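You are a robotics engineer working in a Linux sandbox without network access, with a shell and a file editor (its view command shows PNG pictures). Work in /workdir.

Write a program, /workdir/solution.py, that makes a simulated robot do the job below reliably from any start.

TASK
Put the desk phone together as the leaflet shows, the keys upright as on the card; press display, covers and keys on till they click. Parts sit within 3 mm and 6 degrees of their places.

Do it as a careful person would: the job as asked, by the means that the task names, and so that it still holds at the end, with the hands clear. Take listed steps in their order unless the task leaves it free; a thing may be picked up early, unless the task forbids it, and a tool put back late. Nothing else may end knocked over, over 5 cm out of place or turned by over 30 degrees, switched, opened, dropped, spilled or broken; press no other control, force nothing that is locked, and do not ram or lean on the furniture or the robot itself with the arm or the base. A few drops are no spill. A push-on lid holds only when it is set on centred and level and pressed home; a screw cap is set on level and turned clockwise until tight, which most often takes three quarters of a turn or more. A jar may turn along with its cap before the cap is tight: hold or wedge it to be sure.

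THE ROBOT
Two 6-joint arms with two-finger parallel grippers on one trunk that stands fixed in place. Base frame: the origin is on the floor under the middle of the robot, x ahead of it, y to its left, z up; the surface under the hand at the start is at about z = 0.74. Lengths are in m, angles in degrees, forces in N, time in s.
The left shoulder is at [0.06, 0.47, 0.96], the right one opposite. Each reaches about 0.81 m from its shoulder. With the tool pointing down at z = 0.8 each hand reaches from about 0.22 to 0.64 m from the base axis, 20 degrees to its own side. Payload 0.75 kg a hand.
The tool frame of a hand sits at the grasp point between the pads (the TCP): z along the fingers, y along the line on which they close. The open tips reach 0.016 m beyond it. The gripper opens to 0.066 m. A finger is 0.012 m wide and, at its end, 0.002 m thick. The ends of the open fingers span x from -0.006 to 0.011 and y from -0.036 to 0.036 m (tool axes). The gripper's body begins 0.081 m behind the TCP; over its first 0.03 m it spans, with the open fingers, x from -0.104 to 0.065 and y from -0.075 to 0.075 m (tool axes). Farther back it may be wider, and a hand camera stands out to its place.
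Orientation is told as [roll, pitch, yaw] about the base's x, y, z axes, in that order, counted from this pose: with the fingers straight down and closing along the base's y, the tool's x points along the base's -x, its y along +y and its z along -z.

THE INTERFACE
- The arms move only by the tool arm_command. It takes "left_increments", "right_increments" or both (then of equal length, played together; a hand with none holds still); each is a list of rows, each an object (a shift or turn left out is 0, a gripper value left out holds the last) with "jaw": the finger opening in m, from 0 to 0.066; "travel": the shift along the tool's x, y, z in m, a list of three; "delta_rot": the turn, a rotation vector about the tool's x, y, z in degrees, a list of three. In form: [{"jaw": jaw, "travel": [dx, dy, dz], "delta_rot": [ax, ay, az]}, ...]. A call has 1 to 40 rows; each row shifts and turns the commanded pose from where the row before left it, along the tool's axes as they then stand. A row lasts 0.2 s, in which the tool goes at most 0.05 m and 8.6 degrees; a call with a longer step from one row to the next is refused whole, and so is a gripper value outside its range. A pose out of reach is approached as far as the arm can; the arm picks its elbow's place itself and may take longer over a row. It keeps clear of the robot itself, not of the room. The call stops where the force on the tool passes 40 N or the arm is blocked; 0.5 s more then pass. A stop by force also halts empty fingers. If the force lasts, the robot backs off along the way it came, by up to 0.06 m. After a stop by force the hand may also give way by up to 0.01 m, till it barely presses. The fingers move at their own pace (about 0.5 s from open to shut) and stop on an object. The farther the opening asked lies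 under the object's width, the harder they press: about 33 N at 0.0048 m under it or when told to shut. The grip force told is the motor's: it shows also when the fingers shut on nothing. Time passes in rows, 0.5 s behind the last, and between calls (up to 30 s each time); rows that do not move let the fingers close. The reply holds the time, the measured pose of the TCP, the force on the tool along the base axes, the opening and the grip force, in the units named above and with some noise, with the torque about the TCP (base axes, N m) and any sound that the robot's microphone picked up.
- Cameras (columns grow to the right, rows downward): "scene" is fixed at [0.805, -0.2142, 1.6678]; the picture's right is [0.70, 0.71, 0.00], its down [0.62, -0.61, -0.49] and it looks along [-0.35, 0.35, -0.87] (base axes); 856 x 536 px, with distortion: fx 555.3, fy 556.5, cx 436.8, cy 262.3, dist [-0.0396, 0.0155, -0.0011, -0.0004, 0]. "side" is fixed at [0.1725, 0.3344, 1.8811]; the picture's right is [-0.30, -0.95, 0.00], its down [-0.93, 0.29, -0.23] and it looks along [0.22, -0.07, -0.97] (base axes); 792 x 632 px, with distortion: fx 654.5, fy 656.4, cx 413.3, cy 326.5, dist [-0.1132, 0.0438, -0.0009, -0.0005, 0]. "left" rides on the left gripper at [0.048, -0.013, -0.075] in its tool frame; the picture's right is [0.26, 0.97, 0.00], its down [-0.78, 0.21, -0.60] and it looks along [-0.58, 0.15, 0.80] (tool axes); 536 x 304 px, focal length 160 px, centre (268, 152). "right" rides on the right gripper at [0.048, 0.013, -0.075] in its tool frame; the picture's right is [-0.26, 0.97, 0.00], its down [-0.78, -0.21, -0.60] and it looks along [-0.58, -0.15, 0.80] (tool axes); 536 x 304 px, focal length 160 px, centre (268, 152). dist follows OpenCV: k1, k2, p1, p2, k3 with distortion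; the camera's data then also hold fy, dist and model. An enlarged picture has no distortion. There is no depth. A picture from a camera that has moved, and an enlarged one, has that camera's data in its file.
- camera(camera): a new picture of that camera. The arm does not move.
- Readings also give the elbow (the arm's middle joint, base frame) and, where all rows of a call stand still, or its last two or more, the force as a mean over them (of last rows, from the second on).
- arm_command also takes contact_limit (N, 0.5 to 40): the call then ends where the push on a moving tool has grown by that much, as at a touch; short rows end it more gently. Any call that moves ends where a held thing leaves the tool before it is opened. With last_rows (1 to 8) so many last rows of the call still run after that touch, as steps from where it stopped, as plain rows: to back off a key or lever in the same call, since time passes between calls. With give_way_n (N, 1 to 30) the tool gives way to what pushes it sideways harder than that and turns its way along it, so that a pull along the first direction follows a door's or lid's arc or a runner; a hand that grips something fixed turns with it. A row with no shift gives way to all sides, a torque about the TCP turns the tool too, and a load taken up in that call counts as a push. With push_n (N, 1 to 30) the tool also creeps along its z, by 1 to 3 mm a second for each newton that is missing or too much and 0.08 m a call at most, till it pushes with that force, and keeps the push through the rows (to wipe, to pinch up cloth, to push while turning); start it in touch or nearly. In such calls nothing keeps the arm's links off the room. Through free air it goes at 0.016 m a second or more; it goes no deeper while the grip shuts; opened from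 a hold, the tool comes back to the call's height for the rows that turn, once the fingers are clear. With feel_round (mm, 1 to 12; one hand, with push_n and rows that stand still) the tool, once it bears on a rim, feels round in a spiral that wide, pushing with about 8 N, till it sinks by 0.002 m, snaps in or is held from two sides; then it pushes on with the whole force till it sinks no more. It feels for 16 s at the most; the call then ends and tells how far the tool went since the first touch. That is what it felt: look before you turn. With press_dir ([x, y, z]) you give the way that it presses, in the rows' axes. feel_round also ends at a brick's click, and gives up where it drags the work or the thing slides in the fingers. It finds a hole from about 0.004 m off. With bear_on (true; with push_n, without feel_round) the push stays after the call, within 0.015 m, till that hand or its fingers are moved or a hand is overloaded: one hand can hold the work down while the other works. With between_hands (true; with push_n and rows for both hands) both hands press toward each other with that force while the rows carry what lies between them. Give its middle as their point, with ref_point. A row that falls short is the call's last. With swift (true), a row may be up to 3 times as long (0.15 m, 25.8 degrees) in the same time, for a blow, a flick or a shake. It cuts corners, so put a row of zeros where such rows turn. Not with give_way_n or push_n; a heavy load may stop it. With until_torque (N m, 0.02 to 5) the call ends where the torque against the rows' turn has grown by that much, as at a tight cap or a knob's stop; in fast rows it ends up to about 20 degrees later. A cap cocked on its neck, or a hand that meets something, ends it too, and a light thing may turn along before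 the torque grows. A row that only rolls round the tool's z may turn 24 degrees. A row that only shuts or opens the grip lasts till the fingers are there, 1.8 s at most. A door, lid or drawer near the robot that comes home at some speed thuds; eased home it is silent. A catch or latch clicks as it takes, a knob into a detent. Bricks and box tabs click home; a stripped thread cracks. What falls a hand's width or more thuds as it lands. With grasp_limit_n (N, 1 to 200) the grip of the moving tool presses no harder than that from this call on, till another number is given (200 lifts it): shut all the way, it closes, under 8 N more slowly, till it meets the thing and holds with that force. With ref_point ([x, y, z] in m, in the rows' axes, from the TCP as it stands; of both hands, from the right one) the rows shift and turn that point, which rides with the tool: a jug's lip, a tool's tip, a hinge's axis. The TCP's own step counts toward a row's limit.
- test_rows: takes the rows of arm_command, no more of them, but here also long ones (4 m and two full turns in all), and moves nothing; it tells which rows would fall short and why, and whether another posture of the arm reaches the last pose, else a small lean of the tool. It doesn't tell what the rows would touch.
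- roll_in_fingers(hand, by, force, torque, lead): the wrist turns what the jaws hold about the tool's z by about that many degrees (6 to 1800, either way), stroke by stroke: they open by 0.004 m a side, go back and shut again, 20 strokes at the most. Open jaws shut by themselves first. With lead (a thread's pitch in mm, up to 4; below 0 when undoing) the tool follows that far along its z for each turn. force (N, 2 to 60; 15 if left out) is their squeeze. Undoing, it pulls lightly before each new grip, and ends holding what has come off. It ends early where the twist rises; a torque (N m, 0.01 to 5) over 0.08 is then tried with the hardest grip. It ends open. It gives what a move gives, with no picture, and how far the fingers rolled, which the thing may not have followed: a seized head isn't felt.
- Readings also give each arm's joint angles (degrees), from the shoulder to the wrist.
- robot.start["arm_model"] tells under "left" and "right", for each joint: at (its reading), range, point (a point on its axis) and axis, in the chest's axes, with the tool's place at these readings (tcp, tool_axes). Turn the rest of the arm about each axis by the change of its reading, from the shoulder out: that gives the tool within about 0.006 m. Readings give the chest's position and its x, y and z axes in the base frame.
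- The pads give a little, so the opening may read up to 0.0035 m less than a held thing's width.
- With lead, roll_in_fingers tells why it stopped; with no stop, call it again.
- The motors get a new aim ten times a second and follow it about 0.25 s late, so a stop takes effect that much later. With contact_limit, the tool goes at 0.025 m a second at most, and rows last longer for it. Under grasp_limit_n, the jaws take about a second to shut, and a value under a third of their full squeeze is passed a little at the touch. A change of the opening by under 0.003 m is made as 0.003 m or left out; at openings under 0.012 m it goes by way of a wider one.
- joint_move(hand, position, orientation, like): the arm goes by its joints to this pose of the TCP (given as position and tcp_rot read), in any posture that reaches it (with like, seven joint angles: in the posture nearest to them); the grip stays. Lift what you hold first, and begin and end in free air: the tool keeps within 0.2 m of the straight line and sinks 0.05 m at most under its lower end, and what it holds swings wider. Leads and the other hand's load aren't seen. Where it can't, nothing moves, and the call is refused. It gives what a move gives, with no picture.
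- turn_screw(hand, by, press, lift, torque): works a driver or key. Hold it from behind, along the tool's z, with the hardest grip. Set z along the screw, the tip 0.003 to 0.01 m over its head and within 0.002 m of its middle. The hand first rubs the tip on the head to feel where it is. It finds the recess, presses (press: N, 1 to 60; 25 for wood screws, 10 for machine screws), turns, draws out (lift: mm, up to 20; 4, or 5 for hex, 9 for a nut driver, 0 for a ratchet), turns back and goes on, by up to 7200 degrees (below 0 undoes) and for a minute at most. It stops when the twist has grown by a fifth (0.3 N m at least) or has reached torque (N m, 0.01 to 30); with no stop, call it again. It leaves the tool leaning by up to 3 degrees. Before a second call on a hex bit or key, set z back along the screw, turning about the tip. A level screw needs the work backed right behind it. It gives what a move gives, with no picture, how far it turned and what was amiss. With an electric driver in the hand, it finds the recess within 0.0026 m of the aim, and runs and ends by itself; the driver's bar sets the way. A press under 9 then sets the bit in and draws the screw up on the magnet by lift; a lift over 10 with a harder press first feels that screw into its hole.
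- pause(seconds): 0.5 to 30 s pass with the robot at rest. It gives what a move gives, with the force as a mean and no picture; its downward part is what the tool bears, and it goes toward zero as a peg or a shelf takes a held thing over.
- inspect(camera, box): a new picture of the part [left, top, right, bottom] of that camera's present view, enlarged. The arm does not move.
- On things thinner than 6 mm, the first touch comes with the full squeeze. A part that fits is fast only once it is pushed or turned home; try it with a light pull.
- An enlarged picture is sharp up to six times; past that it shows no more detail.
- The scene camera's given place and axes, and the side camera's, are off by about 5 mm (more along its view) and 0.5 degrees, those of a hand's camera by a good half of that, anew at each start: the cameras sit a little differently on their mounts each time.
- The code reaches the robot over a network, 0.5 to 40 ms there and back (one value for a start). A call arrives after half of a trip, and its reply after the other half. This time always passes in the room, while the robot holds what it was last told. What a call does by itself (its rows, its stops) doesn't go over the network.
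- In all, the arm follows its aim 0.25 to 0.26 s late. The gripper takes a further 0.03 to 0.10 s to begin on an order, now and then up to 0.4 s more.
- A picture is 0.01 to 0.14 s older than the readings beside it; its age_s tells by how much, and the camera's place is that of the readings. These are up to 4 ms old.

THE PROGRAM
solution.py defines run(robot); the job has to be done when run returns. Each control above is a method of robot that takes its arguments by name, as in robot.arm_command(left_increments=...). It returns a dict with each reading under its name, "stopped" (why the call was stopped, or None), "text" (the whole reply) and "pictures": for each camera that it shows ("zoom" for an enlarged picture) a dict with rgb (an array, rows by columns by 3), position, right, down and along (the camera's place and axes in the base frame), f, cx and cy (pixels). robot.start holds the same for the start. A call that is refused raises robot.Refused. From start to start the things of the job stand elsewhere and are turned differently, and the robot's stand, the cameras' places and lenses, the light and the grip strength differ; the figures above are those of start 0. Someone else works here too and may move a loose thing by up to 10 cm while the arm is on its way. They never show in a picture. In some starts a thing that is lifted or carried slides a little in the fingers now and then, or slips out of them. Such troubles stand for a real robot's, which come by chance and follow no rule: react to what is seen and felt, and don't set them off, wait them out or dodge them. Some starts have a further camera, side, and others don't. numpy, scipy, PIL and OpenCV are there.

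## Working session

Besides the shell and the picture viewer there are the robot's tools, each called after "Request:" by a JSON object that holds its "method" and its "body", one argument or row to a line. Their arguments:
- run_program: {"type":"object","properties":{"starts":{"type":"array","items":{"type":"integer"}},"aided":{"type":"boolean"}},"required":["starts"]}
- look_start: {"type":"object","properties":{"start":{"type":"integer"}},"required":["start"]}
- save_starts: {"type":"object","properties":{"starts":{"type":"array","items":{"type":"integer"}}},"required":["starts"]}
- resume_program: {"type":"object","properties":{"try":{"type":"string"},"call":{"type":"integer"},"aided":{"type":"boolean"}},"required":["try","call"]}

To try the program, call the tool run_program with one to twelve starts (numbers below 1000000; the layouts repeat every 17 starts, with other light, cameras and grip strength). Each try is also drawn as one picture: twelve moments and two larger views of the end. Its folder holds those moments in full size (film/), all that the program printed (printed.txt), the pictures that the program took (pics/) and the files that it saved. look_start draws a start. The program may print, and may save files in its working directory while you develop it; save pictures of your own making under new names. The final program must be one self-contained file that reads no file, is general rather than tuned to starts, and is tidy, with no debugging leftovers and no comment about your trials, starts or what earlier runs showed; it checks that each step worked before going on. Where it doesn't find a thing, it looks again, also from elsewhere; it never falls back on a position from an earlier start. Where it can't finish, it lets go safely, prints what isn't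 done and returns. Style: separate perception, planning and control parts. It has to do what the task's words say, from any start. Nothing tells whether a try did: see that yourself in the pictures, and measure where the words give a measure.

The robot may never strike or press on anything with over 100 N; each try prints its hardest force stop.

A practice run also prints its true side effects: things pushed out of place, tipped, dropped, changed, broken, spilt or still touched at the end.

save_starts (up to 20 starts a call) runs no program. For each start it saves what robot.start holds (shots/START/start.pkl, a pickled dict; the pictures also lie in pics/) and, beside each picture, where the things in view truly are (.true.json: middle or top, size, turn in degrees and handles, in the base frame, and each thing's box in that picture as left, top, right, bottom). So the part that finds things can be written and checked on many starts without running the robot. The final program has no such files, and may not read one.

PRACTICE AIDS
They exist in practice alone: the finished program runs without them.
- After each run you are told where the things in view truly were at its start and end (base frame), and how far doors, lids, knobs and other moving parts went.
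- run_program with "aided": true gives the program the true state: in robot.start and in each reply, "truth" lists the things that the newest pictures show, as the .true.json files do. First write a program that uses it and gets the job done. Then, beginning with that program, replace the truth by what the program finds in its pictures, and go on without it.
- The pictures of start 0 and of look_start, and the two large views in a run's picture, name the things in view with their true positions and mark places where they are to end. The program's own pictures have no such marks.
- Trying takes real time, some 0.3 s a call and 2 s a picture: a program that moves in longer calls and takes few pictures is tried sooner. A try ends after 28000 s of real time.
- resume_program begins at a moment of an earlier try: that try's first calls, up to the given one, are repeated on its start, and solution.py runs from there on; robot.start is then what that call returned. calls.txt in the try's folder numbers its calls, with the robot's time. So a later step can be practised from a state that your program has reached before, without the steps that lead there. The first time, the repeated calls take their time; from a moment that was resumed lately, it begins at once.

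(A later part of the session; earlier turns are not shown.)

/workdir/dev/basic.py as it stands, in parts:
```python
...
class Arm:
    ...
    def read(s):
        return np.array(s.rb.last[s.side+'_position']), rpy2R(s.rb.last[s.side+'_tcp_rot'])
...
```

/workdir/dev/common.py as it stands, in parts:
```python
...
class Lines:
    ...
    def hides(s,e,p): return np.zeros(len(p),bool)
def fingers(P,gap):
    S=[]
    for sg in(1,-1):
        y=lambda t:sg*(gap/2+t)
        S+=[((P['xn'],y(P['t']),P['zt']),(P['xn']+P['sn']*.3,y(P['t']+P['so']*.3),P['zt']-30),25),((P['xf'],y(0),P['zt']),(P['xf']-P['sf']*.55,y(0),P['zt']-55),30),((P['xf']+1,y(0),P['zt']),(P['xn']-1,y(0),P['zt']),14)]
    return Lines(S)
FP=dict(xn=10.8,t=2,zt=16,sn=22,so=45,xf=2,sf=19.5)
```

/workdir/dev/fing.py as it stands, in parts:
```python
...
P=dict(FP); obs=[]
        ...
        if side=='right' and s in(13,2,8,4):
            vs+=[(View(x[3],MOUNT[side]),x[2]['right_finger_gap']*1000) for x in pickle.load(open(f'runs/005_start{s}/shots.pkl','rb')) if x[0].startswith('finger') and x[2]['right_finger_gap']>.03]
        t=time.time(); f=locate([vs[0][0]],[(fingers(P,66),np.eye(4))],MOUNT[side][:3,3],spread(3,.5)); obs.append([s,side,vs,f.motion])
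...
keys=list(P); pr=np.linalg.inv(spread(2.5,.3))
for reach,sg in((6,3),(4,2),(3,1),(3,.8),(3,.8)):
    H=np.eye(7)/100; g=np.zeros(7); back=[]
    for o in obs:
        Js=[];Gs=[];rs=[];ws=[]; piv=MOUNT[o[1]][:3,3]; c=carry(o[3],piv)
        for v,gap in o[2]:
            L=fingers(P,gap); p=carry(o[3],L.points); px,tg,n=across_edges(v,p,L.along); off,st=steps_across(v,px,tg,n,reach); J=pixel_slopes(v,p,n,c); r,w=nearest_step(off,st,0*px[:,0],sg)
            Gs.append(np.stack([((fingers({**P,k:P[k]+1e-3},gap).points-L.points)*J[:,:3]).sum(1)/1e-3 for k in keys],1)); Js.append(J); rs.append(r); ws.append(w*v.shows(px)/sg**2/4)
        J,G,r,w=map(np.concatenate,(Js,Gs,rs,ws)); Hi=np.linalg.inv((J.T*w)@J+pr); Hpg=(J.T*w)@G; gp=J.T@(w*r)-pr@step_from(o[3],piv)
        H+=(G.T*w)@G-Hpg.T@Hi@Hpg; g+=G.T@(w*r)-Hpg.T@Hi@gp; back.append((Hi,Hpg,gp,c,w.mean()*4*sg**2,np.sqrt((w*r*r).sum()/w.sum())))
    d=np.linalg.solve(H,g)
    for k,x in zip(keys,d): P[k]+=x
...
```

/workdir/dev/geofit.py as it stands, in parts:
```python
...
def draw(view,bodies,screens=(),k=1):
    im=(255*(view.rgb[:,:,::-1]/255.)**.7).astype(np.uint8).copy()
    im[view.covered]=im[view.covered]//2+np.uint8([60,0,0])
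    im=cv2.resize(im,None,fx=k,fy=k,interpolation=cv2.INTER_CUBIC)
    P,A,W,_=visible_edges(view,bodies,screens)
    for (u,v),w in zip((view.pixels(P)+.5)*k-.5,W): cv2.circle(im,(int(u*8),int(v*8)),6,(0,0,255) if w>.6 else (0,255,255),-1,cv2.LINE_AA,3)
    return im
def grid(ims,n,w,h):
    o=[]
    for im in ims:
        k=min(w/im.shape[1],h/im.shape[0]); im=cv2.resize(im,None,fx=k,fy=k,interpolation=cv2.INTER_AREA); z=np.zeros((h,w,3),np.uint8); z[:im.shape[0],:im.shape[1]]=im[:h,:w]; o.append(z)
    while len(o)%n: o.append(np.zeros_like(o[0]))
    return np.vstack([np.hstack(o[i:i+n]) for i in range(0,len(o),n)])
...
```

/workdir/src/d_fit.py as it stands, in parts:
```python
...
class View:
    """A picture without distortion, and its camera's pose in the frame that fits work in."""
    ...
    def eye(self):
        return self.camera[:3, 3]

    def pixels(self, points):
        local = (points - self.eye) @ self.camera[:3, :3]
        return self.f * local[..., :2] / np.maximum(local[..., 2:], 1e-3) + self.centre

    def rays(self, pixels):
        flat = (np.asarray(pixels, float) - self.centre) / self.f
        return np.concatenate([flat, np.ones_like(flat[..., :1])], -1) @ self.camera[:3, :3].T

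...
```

View /workdir/start0/pics/000_scene.png

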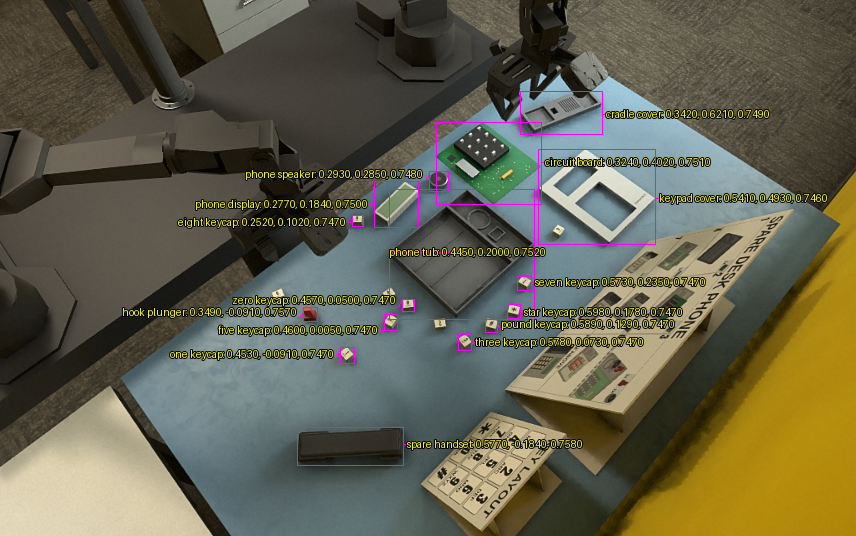

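View /workdir/view/f.jpg

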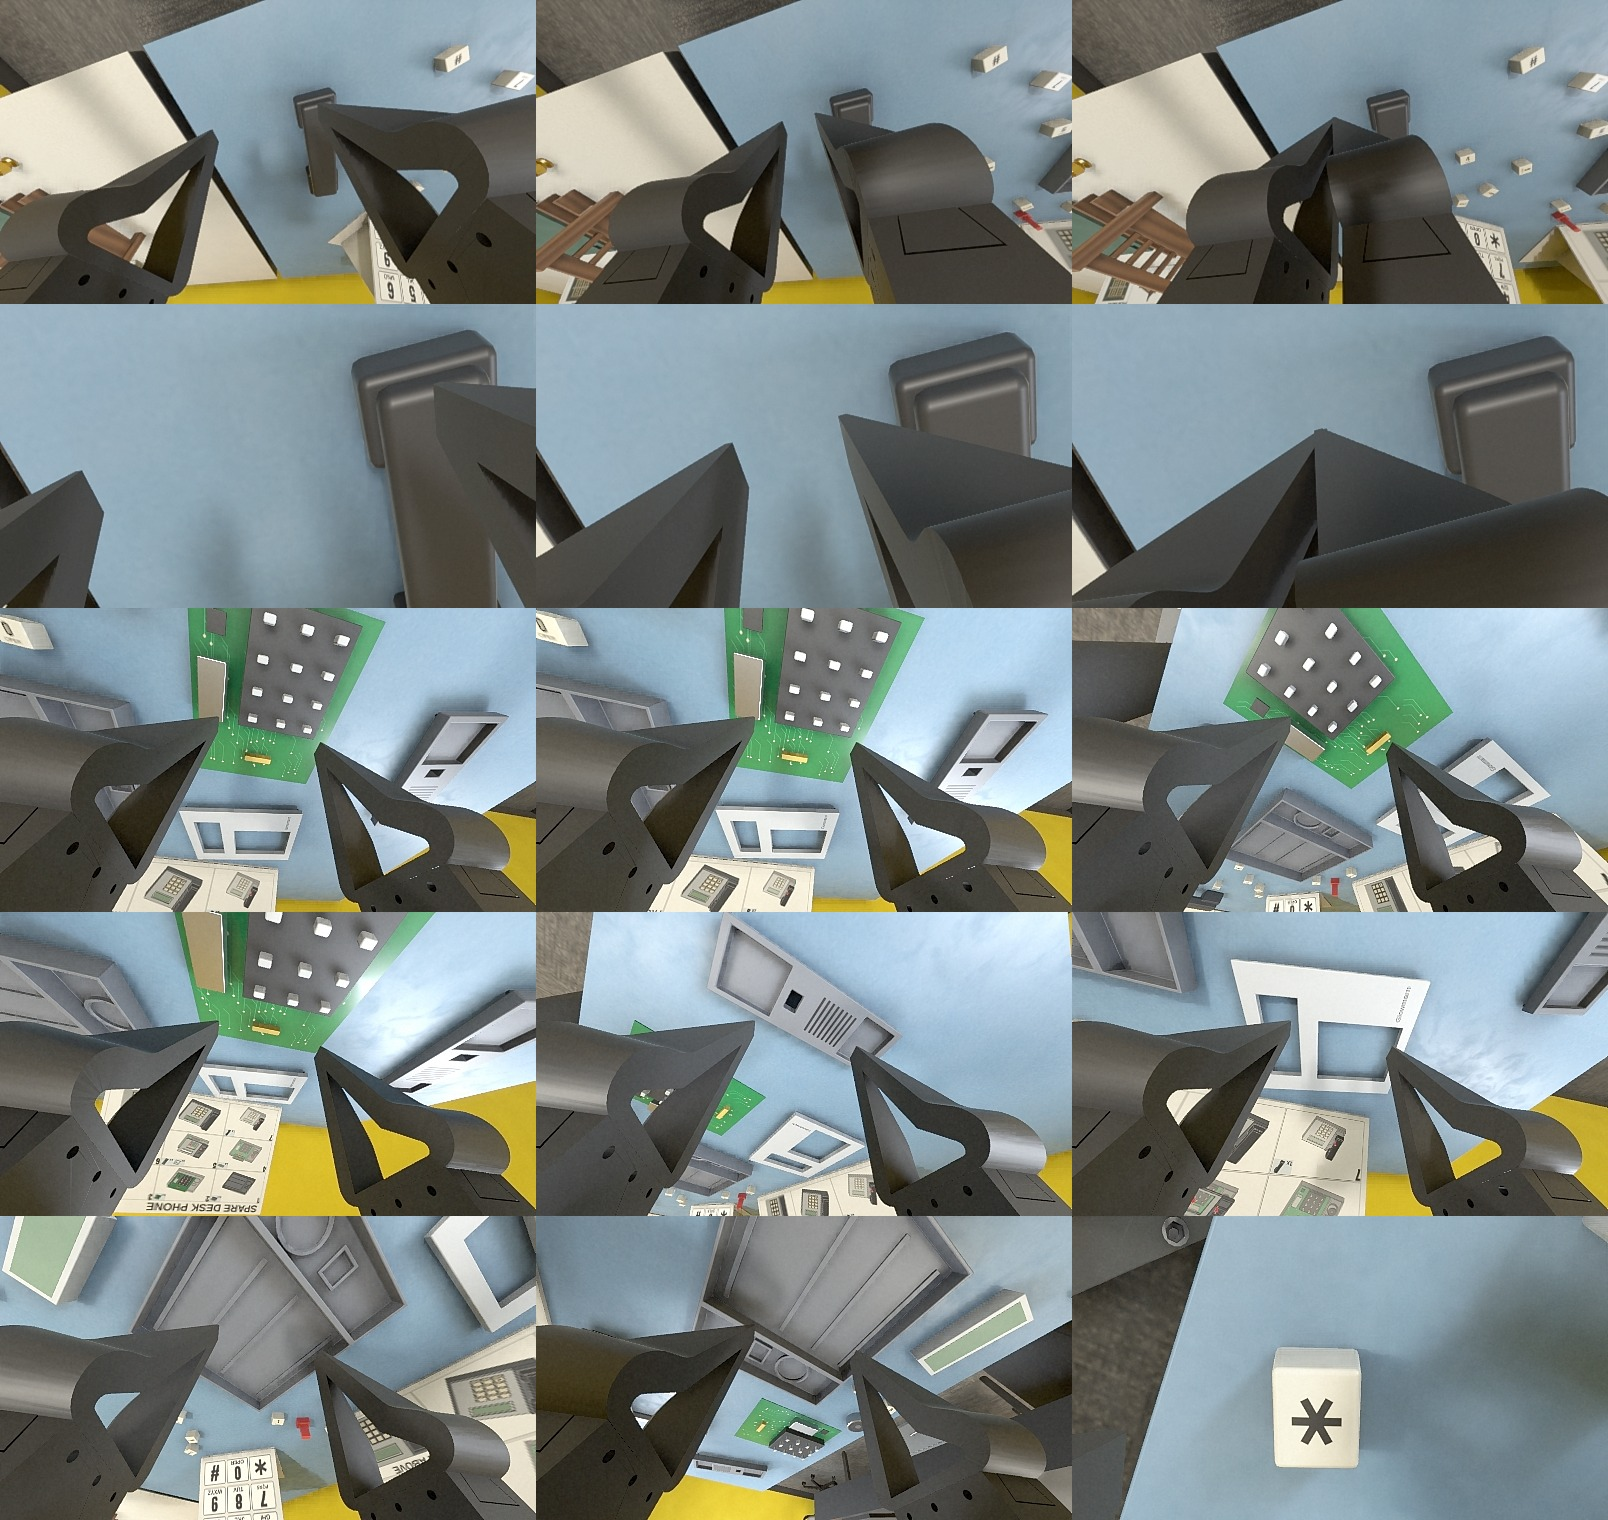

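```bash
cd /workdir; export OMP_NUM_THREADS=1 OPENBLAS_NUM_THREADS=1; cat > dev/f2.py <<'E'
from common import *
S=pickle.load(open('runs/005_start13/shots.pkl','rb'))
ims=[]
for x in S:
    if x[0]=='fingerz':
        im=(255*(x[3]['rgb'][:,:,::-1]/255.)**.55).astype(np.uint8)
        ims.append(cv2.resize(im,None,fx=1.5,fy=1.5,interpolation=cv2.INTER_CUBIC)); print(x[2]['right_finger_gap'],x[3]['f'],x[3]['cx'],x[3]['cy'])
cv2.imwrite('view/t.jpg',grid(ims,2,804,456))
E
python3 dev/f2.py
```

```text
0.066 535.7 268.0 242.4
0.05 535.7 268.0 242.4
0.036 535.7 268.0 242.4
0.02 535.7 268.0 242.4
0.008 535.7 268.0 242.4
0.0 535.7 268.0 242.4
```

View /workdir/view/t.jpg

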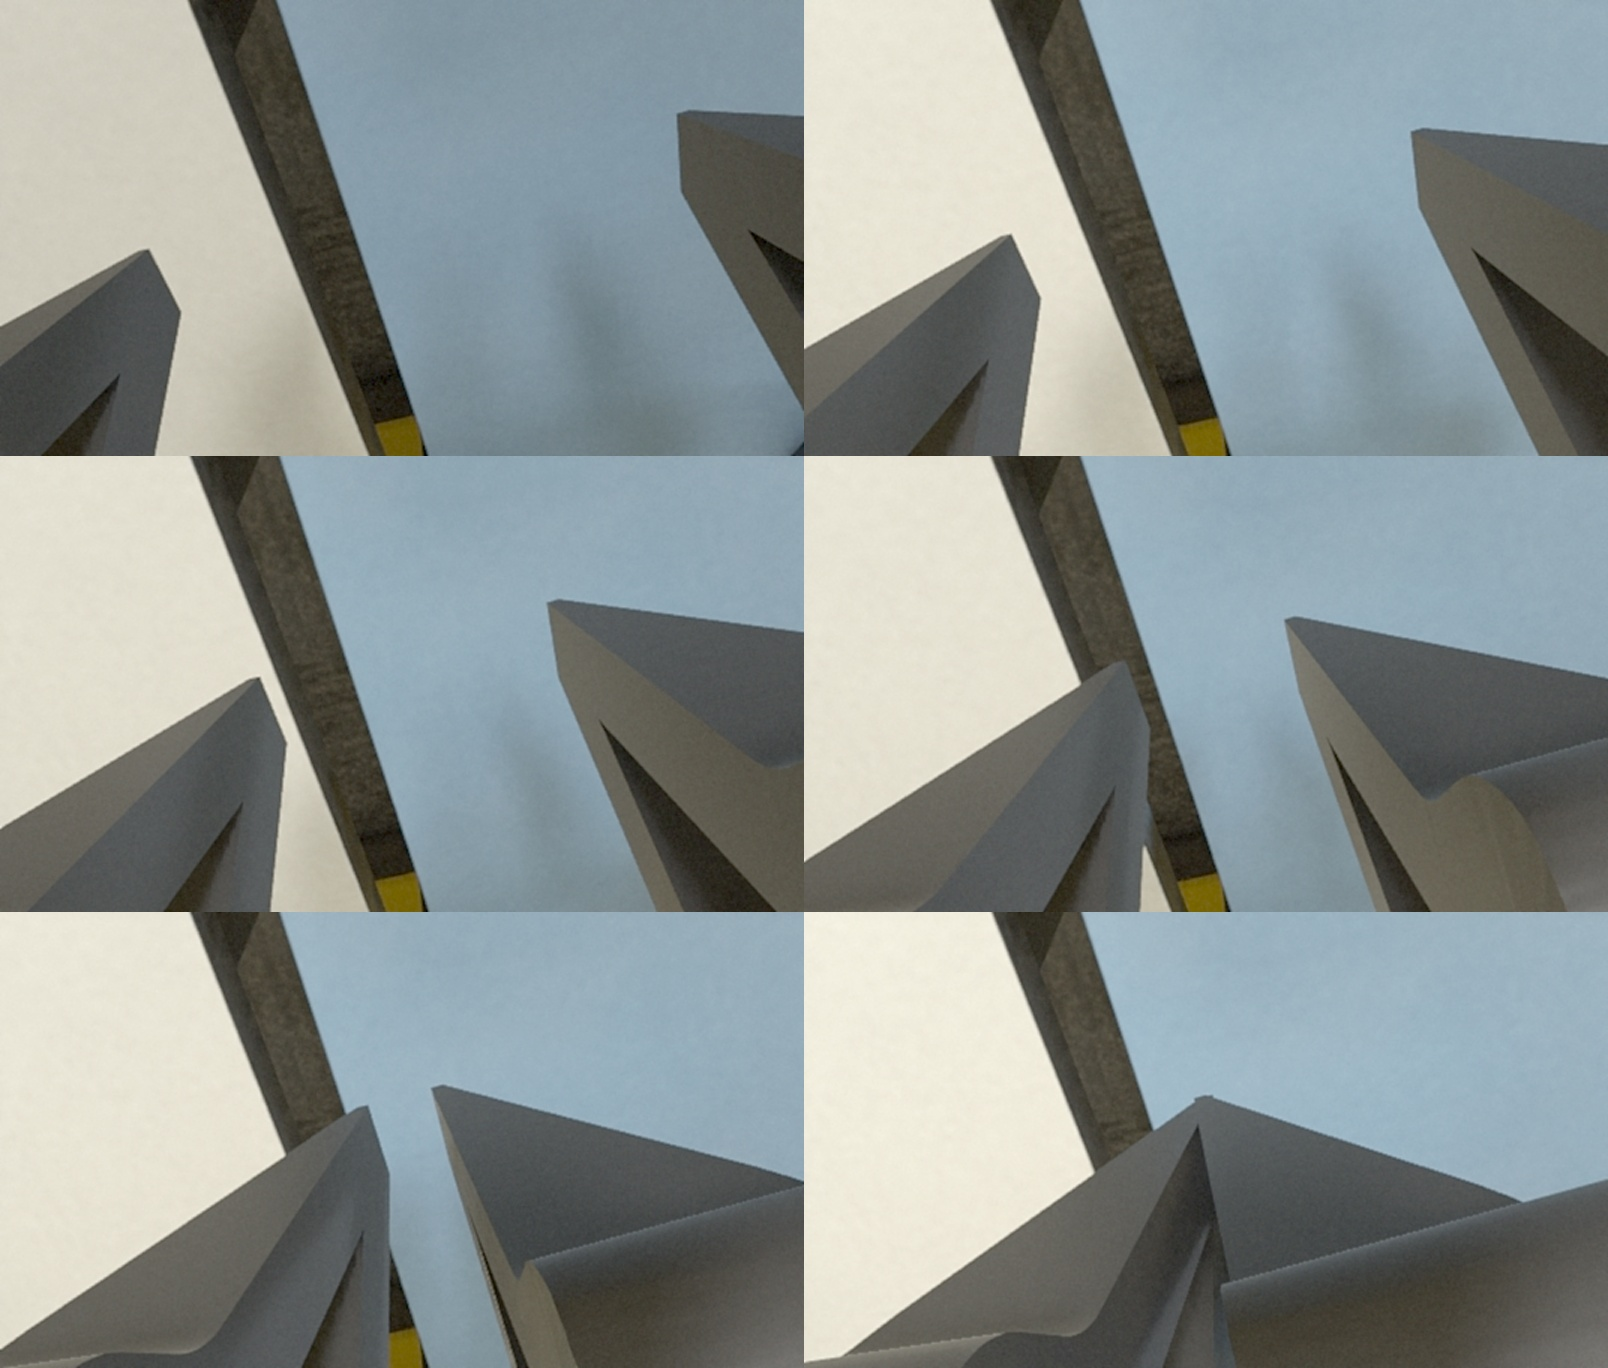

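```bash
cd /workdir; export OMP_NUM_THREADS=1 OPENBLAS_NUM_THREADS=1; python3 - <<'E'
s=open('dev/common.py').read()
s=s[:s.index('def fingers')]+'''def fingers(P,gap):
    S=[]
    for sg in(1,-1):
        y=lambda t:sg*(gap/2+P['y0']+t)
        zt=P['zt']
        S+=[((P['xn'],y(P['t']),zt),(P['xn']+P['sn']*.3,y(P['t']+P['so']*.3),zt-30),25),
            ((P['xf'],y(P['yf']),P['zf']),(P['xf']-P['sf']*.5,y(P['yf']+P['si']*.5),P['zf']-50),30),
            ((P['xf']+1,y(P['yf']),P['zf']),(P['xn']-1,y(0),zt),14),
            ((P['xn']+P['sm']*.03,y(P['si']*.03),zt-3),(P['xn']+P['sm']*.4,y(P['si']*.4),zt-40),12)]
    return Lines(S)
FP=dict(xn=10.8,t=1.3,zt=16,zf=16,sn=22,sm=22,so=40,xf=1,sf=18,y0=-.6,si=4,yf=0)
'''
s='import os; os.environ["OMP_NUM_THREADS"]="1"; os.environ["OPENBLAS_NUM_THREADS"]="1"\n'+s
open('dev/common.py','w').write(s)
s=open('dev/fing.py').read()
s=s.replace("H=np.eye(7)/100; g=np.zeros(7)","H=np.eye(len(P))/10; g=np.zeros(len(P))").replace("x[2]['right_finger_gap']>.03","x[2]['right_finger_gap']>.015").replace("(3,.8),(3,.8))","(3,.8),(3,.8),(3,.8),(3,.8))")
s+='''
ims=[]
for o in obs:
    if o[0]==13 and o[1]=='right':
        for v,gap in o[2][1:]:
            if v.f>200 or gap>60: ims.append(draw(v,[(fingers(P,gap),o[3])],k=2))
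cv2.imwrite('view/t.jpg',grid(ims,2,804,456))
'''
open('dev/fing.py','w').write(s)
E
time python3 dev/fing.py
```

```text
0.18450093269348145
{'xn': 8.82, 't': 1.49, 'zt': 15.57, 'zf': 14.8, 'sn': 19.29, 'sm': 19.28, 'so': 45.62, 'xf': -0.74, 'sf': 36.07, 'y0': 0.08, 'si': 10.15, 'yf': -0.26} [0.43 0.12 0.45 0.45 0.37 0.23 0.99 0.44 0.47 0.03 0.2  0.04]
0 left [-1.16 -2.71  2.36 -0.01  0.09  0.18] 0.83 0.28 [0.33 0.47 0.5 ]
0 right [-2.08  0.53  0.06  0.02 -0.01 -0.1 ] 0.82 0.25 [0.33 0.47 0.49]
1 left [-0.69  0.08  0.76 -0.07  0.    0.15] 0.81 0.26 [0.33 0.47 0.49]
1 right [ 0.37  0.42 -1.84 -0.09 -0.04  0.02] 0.84 0.25 [0.32 0.46 0.47]
2 left [ 1.74 -1.43 -1.14  0.11 -0.    0.07] 0.82 0.30 [0.32 0.46 0.47]
2 right [-1.44  2.24  4.04  0.   -0.06 -0.14] 0.76 0.27 [0.13 0.15 0.13]
3 left [-1.67 -1.95  1.01 -0.03 -0.02  0.29] 0.82 0.25 [0.34 0.47 0.49]
3 right [-0.98  0.68  4.23 -0.04  0.07 -0.08] 0.83 0.24 [0.33 0.47 0.51]
4 left [-0.38 -1.37 -1.93 -0.1   0.05  0.2 ] 0.83 0.30 [0.33 0.47 0.47]
4 right [ 2.78  0.68 -1.02  0.06  0.28 -0.1 ] 0.73 0.41 [0.12 0.15 0.12]
5 left [ 5.85  0.7  -2.97 -0.1   0.01  0.12] 0.82 0.28 [0.31 0.45 0.45]
5 right [-2.49 -0.61  0.97 -0.05 -0.07 -0.06] 0.77 0.28 [0.34 0.47 0.51]
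[-0.17 -0.34 -0.23 -0.03 -0.01  0.15] [ 0.17 -0.05  0.23  0.    0.01 -0.03] [2.31 1.4  2.6  0.1  0.08 0.14]
real	0m10.955s
user	0m7.147s
sys	0m3.771s
```

View /workdir/view/t.jpg

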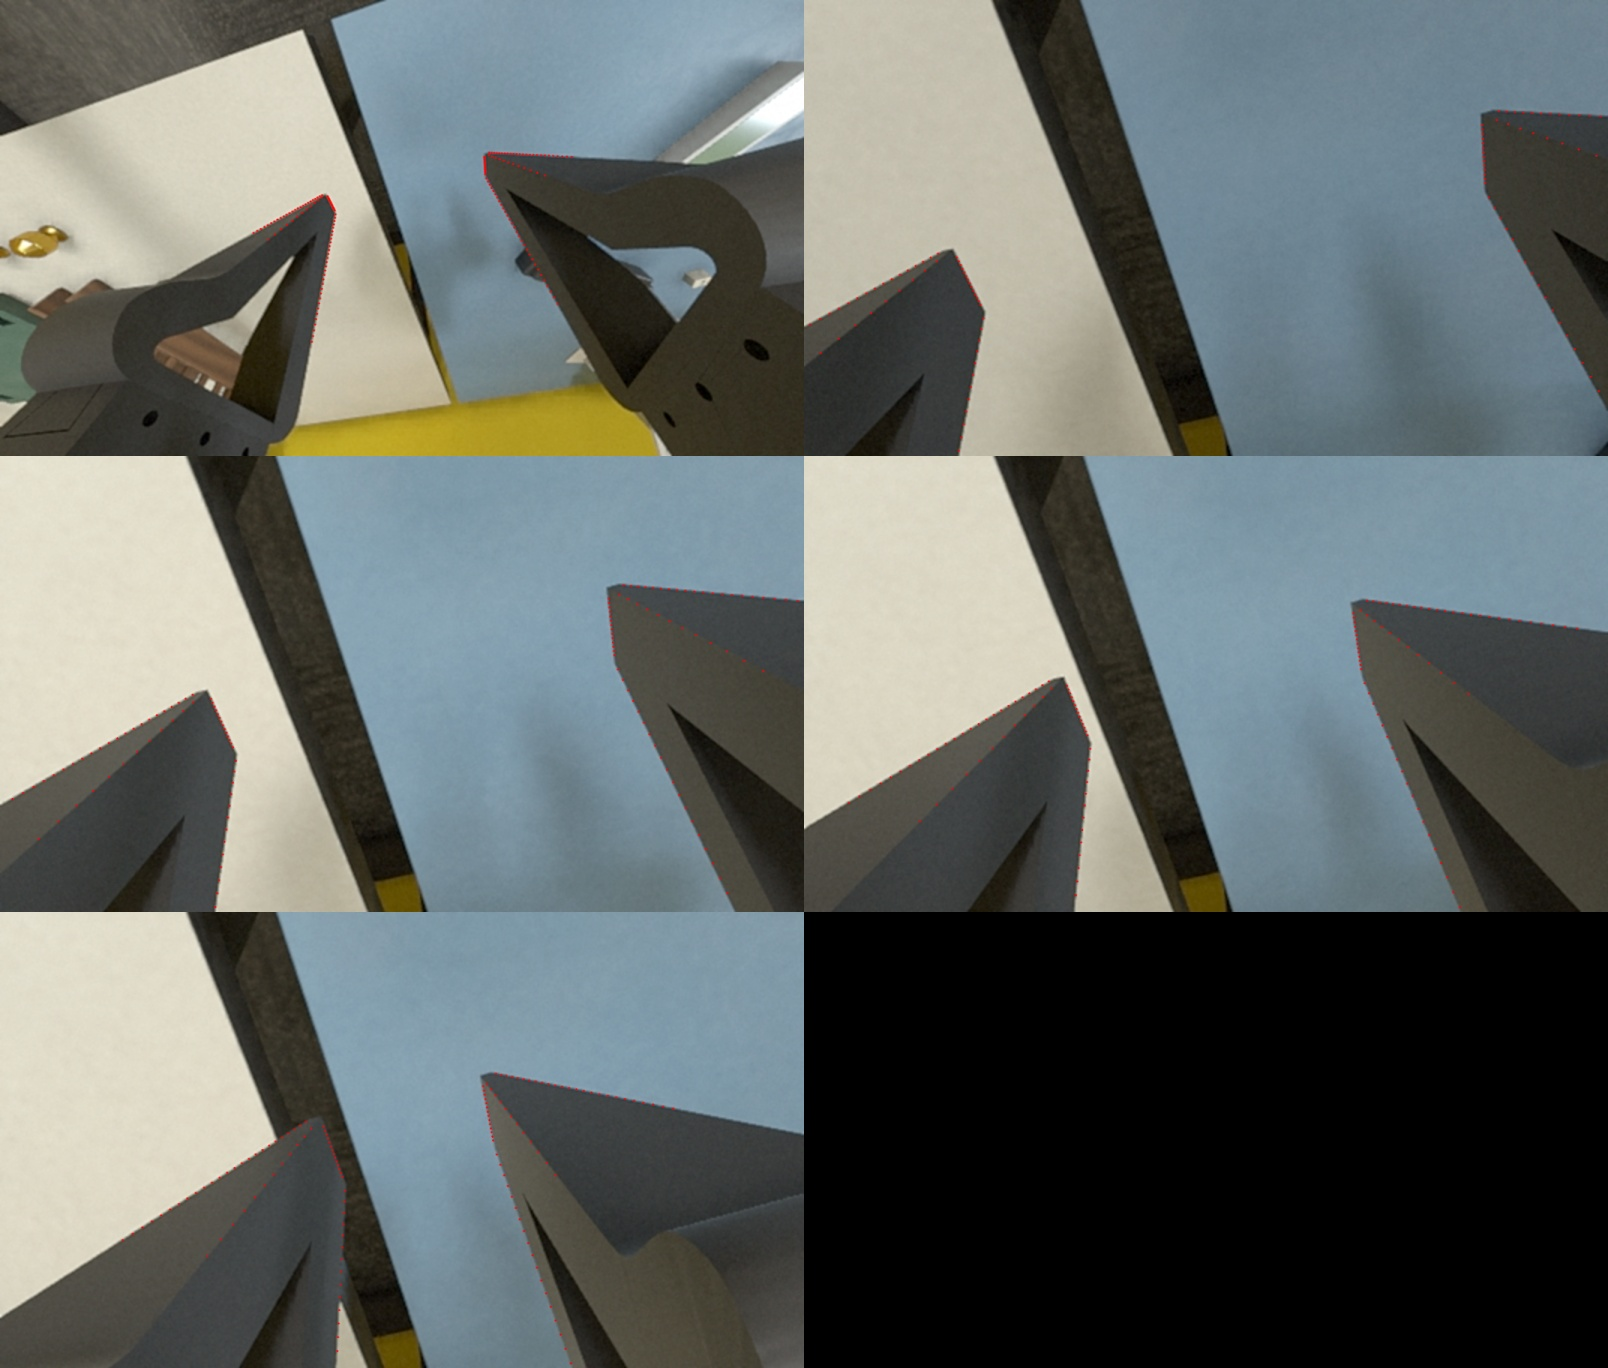

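```bash
cd /workdir; cat > dev/f3.py <<'E'
from common import *
M=pickle.load(open('dev/mounts.pkl','rb'))
def hulls(gap):
    out=[]
    for sg in (1,-1):
        def pts(rows): return np.array([(x,sg*(gap/2+t),z) for x,z,t0,t1 in rows for t in (t0,t1)])
        out.append(pts([(8.9,15.6,0,1.5),(-0.8,14.9,-0.2,1.5),(20,-42,5.6,27.5),(-25,-52,6.6,30),(-26,-60,7,30),(20,-62,7,30)]))
        a=np.linspace(0,2*np.pi,12,False)
        out.append(pts([(20.5+12.5*np.cos(k),-50+12.5*np.sin(k),6,31) for k in a]))
        out.append(pts([(28,-56,7,40),(-22,-60,7,40),(-22,-85,7,40),(28,-72,7,40)]))
    return out
ims=[]
for s in (13,4):
  S=pickle.load(open(f'runs/005_start{s}/shots.pkl','rb'))
  for x in S:
    if x[0]=='finger' and round(x[2]['right_finger_gap']*1000) in (66,36,20,0):
        v=View(x[3],M[s,'right']); im=(255*(x[3]['rgb'][:,:,::-1]/255.)**.55).astype(np.uint8).copy()
        im=cv2.resize(im,None,fx=1.5,fy=1.5,interpolation=cv2.INTER_CUBIC)
        for h,c in zip(hulls(x[2]['right_finger_gap']*1000),[(0,0,255),(0,255,0),(255,0,255)]*2):
            px=np.clip((v.pixels(h)+.5)*1.5-.5,-5000,5000); cv2.polylines(im,[cv2.convexHull(px.astype(np.int32))],True,c,1)
        ims.append(im)
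cv2.imwrite('view/t.jpg',grid(ims[:6],2,804,456))
E
python3 dev/f3.py
```

```text
(no output)
```

View /workdir/view/t.jpg

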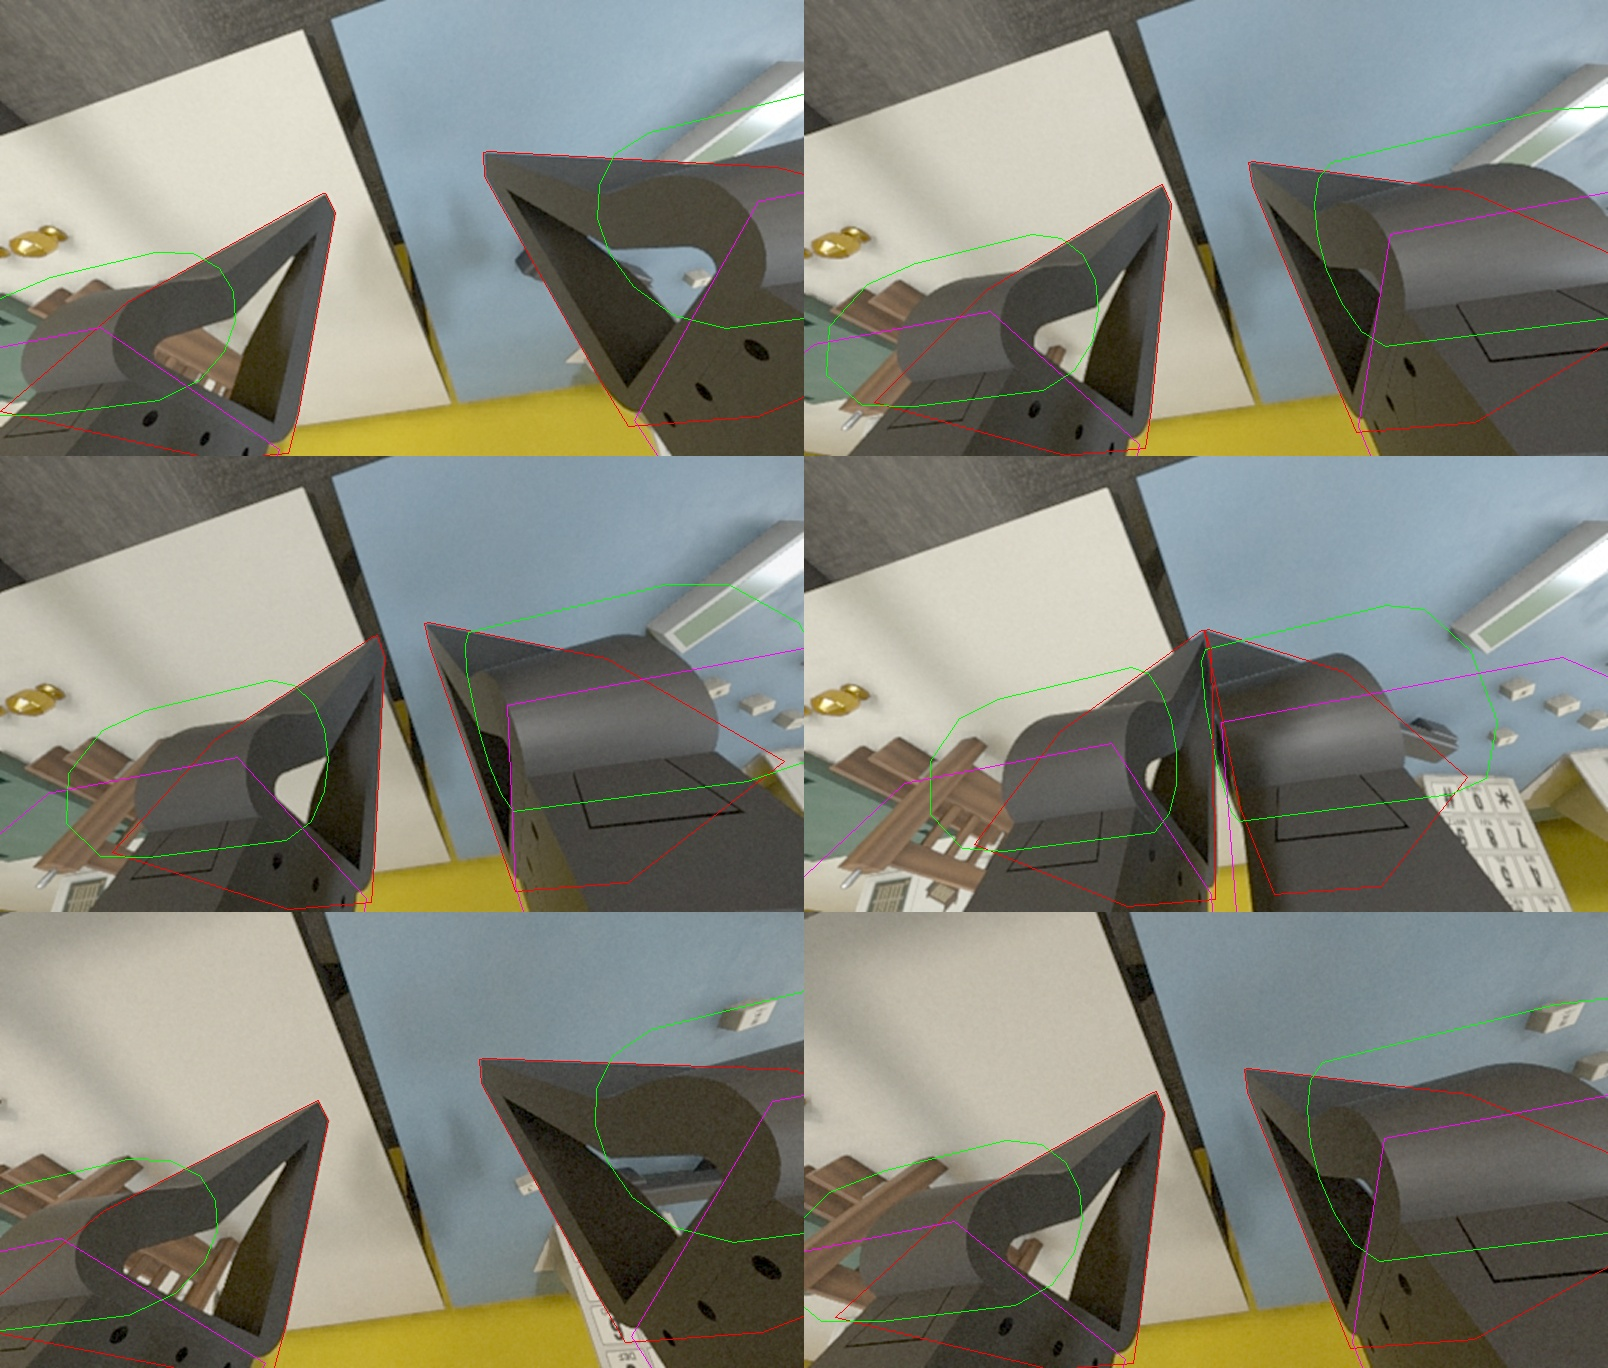

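```bash
cd /workdir; cat > dev/f4.py <<'E'
from common import *
M=pickle.load(open('dev/mounts.pkl','rb'))
S=[x for x in pickle.load(open(f'runs/005_start13/shots.pkl','rb')) if x[0]=='finger']
v=View(S[0][3],M[13,'right'])
def back(px,sg,gap):
    r=v.rays(np.array(px)/1.5); e=v.eye
    # sg*y = gap/2+.1015*(15.5-z)
    n=np.array([0,sg,.1015]); d=gap/2+.1015*15.5
    return e+r*((d-e@n)/(r@n))
for p in [(610,193),(650,180),(680,176),(715,183),(745,210),(762,245),(765,287),(804,320),(640,410),(615,395),(665,456)]: print(p,back(p,1,66))
for p in [(225,278),(185,280),(150,288),(122,310),(113,345),(130,378),(95,456),(280,440),(295,420)]: print(p,back(p,-1,66))
# outer extent at gap 0
v=View(S[5][3],M[13,'right'])
for p,z in [((1403-804,740-456),-57),((1340-804,655-456),-45),((1003-804,800-456),-57),((1050-804,715-456),-45),((1520-804,910-456),-70)]:
    r=v.rays(np.array(p)/1.5); print(p,v.eye+r*(z-v.eye[2])/r[2])
E
python3 dev/f4.py
```

```text
(610, 193) [ 20.69  38.7  -40.67]
(650, 180) [ 25.49  39.23 -45.86]
(680, 176) [ 27.45  39.54 -48.94]
(715, 183) [ 28.07  39.88 -52.24]
(745, 210) [ 26.54  40.2  -55.43]
(762, 245) [ 23.9   40.45 -57.89]
(765, 287) [ 19.92  40.65 -59.92]
(804, 320) [ 18.94  40.97 -63.03]
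(640, 410) [-18.54  40.6  -59.34]
(615, 395) [-23.75  40.17 -55.1 ]
(665, 456) [-21.81  41.21 -65.39]
(225, 278) [ 18.28 -38.5  -38.67]
(185, 280) [ 24.21 -39.05 -44.12]
(150, 288) [ 27.39 -39.49 -48.48]
(122, 310) [ 27.71 -39.94 -52.92]
(113, 345) [ 24.8  -40.35 -56.91]
(130, 378) [ 19.39 -40.6  -59.33]
(95, 456) [ 15.75 -41.43 -67.52]
(280, 440) [-21.74 -40.49 -58.26]
(295, 420) [-24.99 -39.99 -53.35]
(599, 284) [ 20.56  27.04 -57.  ]
(536, 199) [ 25.83  24.93 -45.  ]
(199, 344) [ 21.73 -27.7  -57.  ]
(246, 259) [ 26.55 -23.29 -45.  ]
(716, 454) [  9.37  31.71 -70.  ]
```

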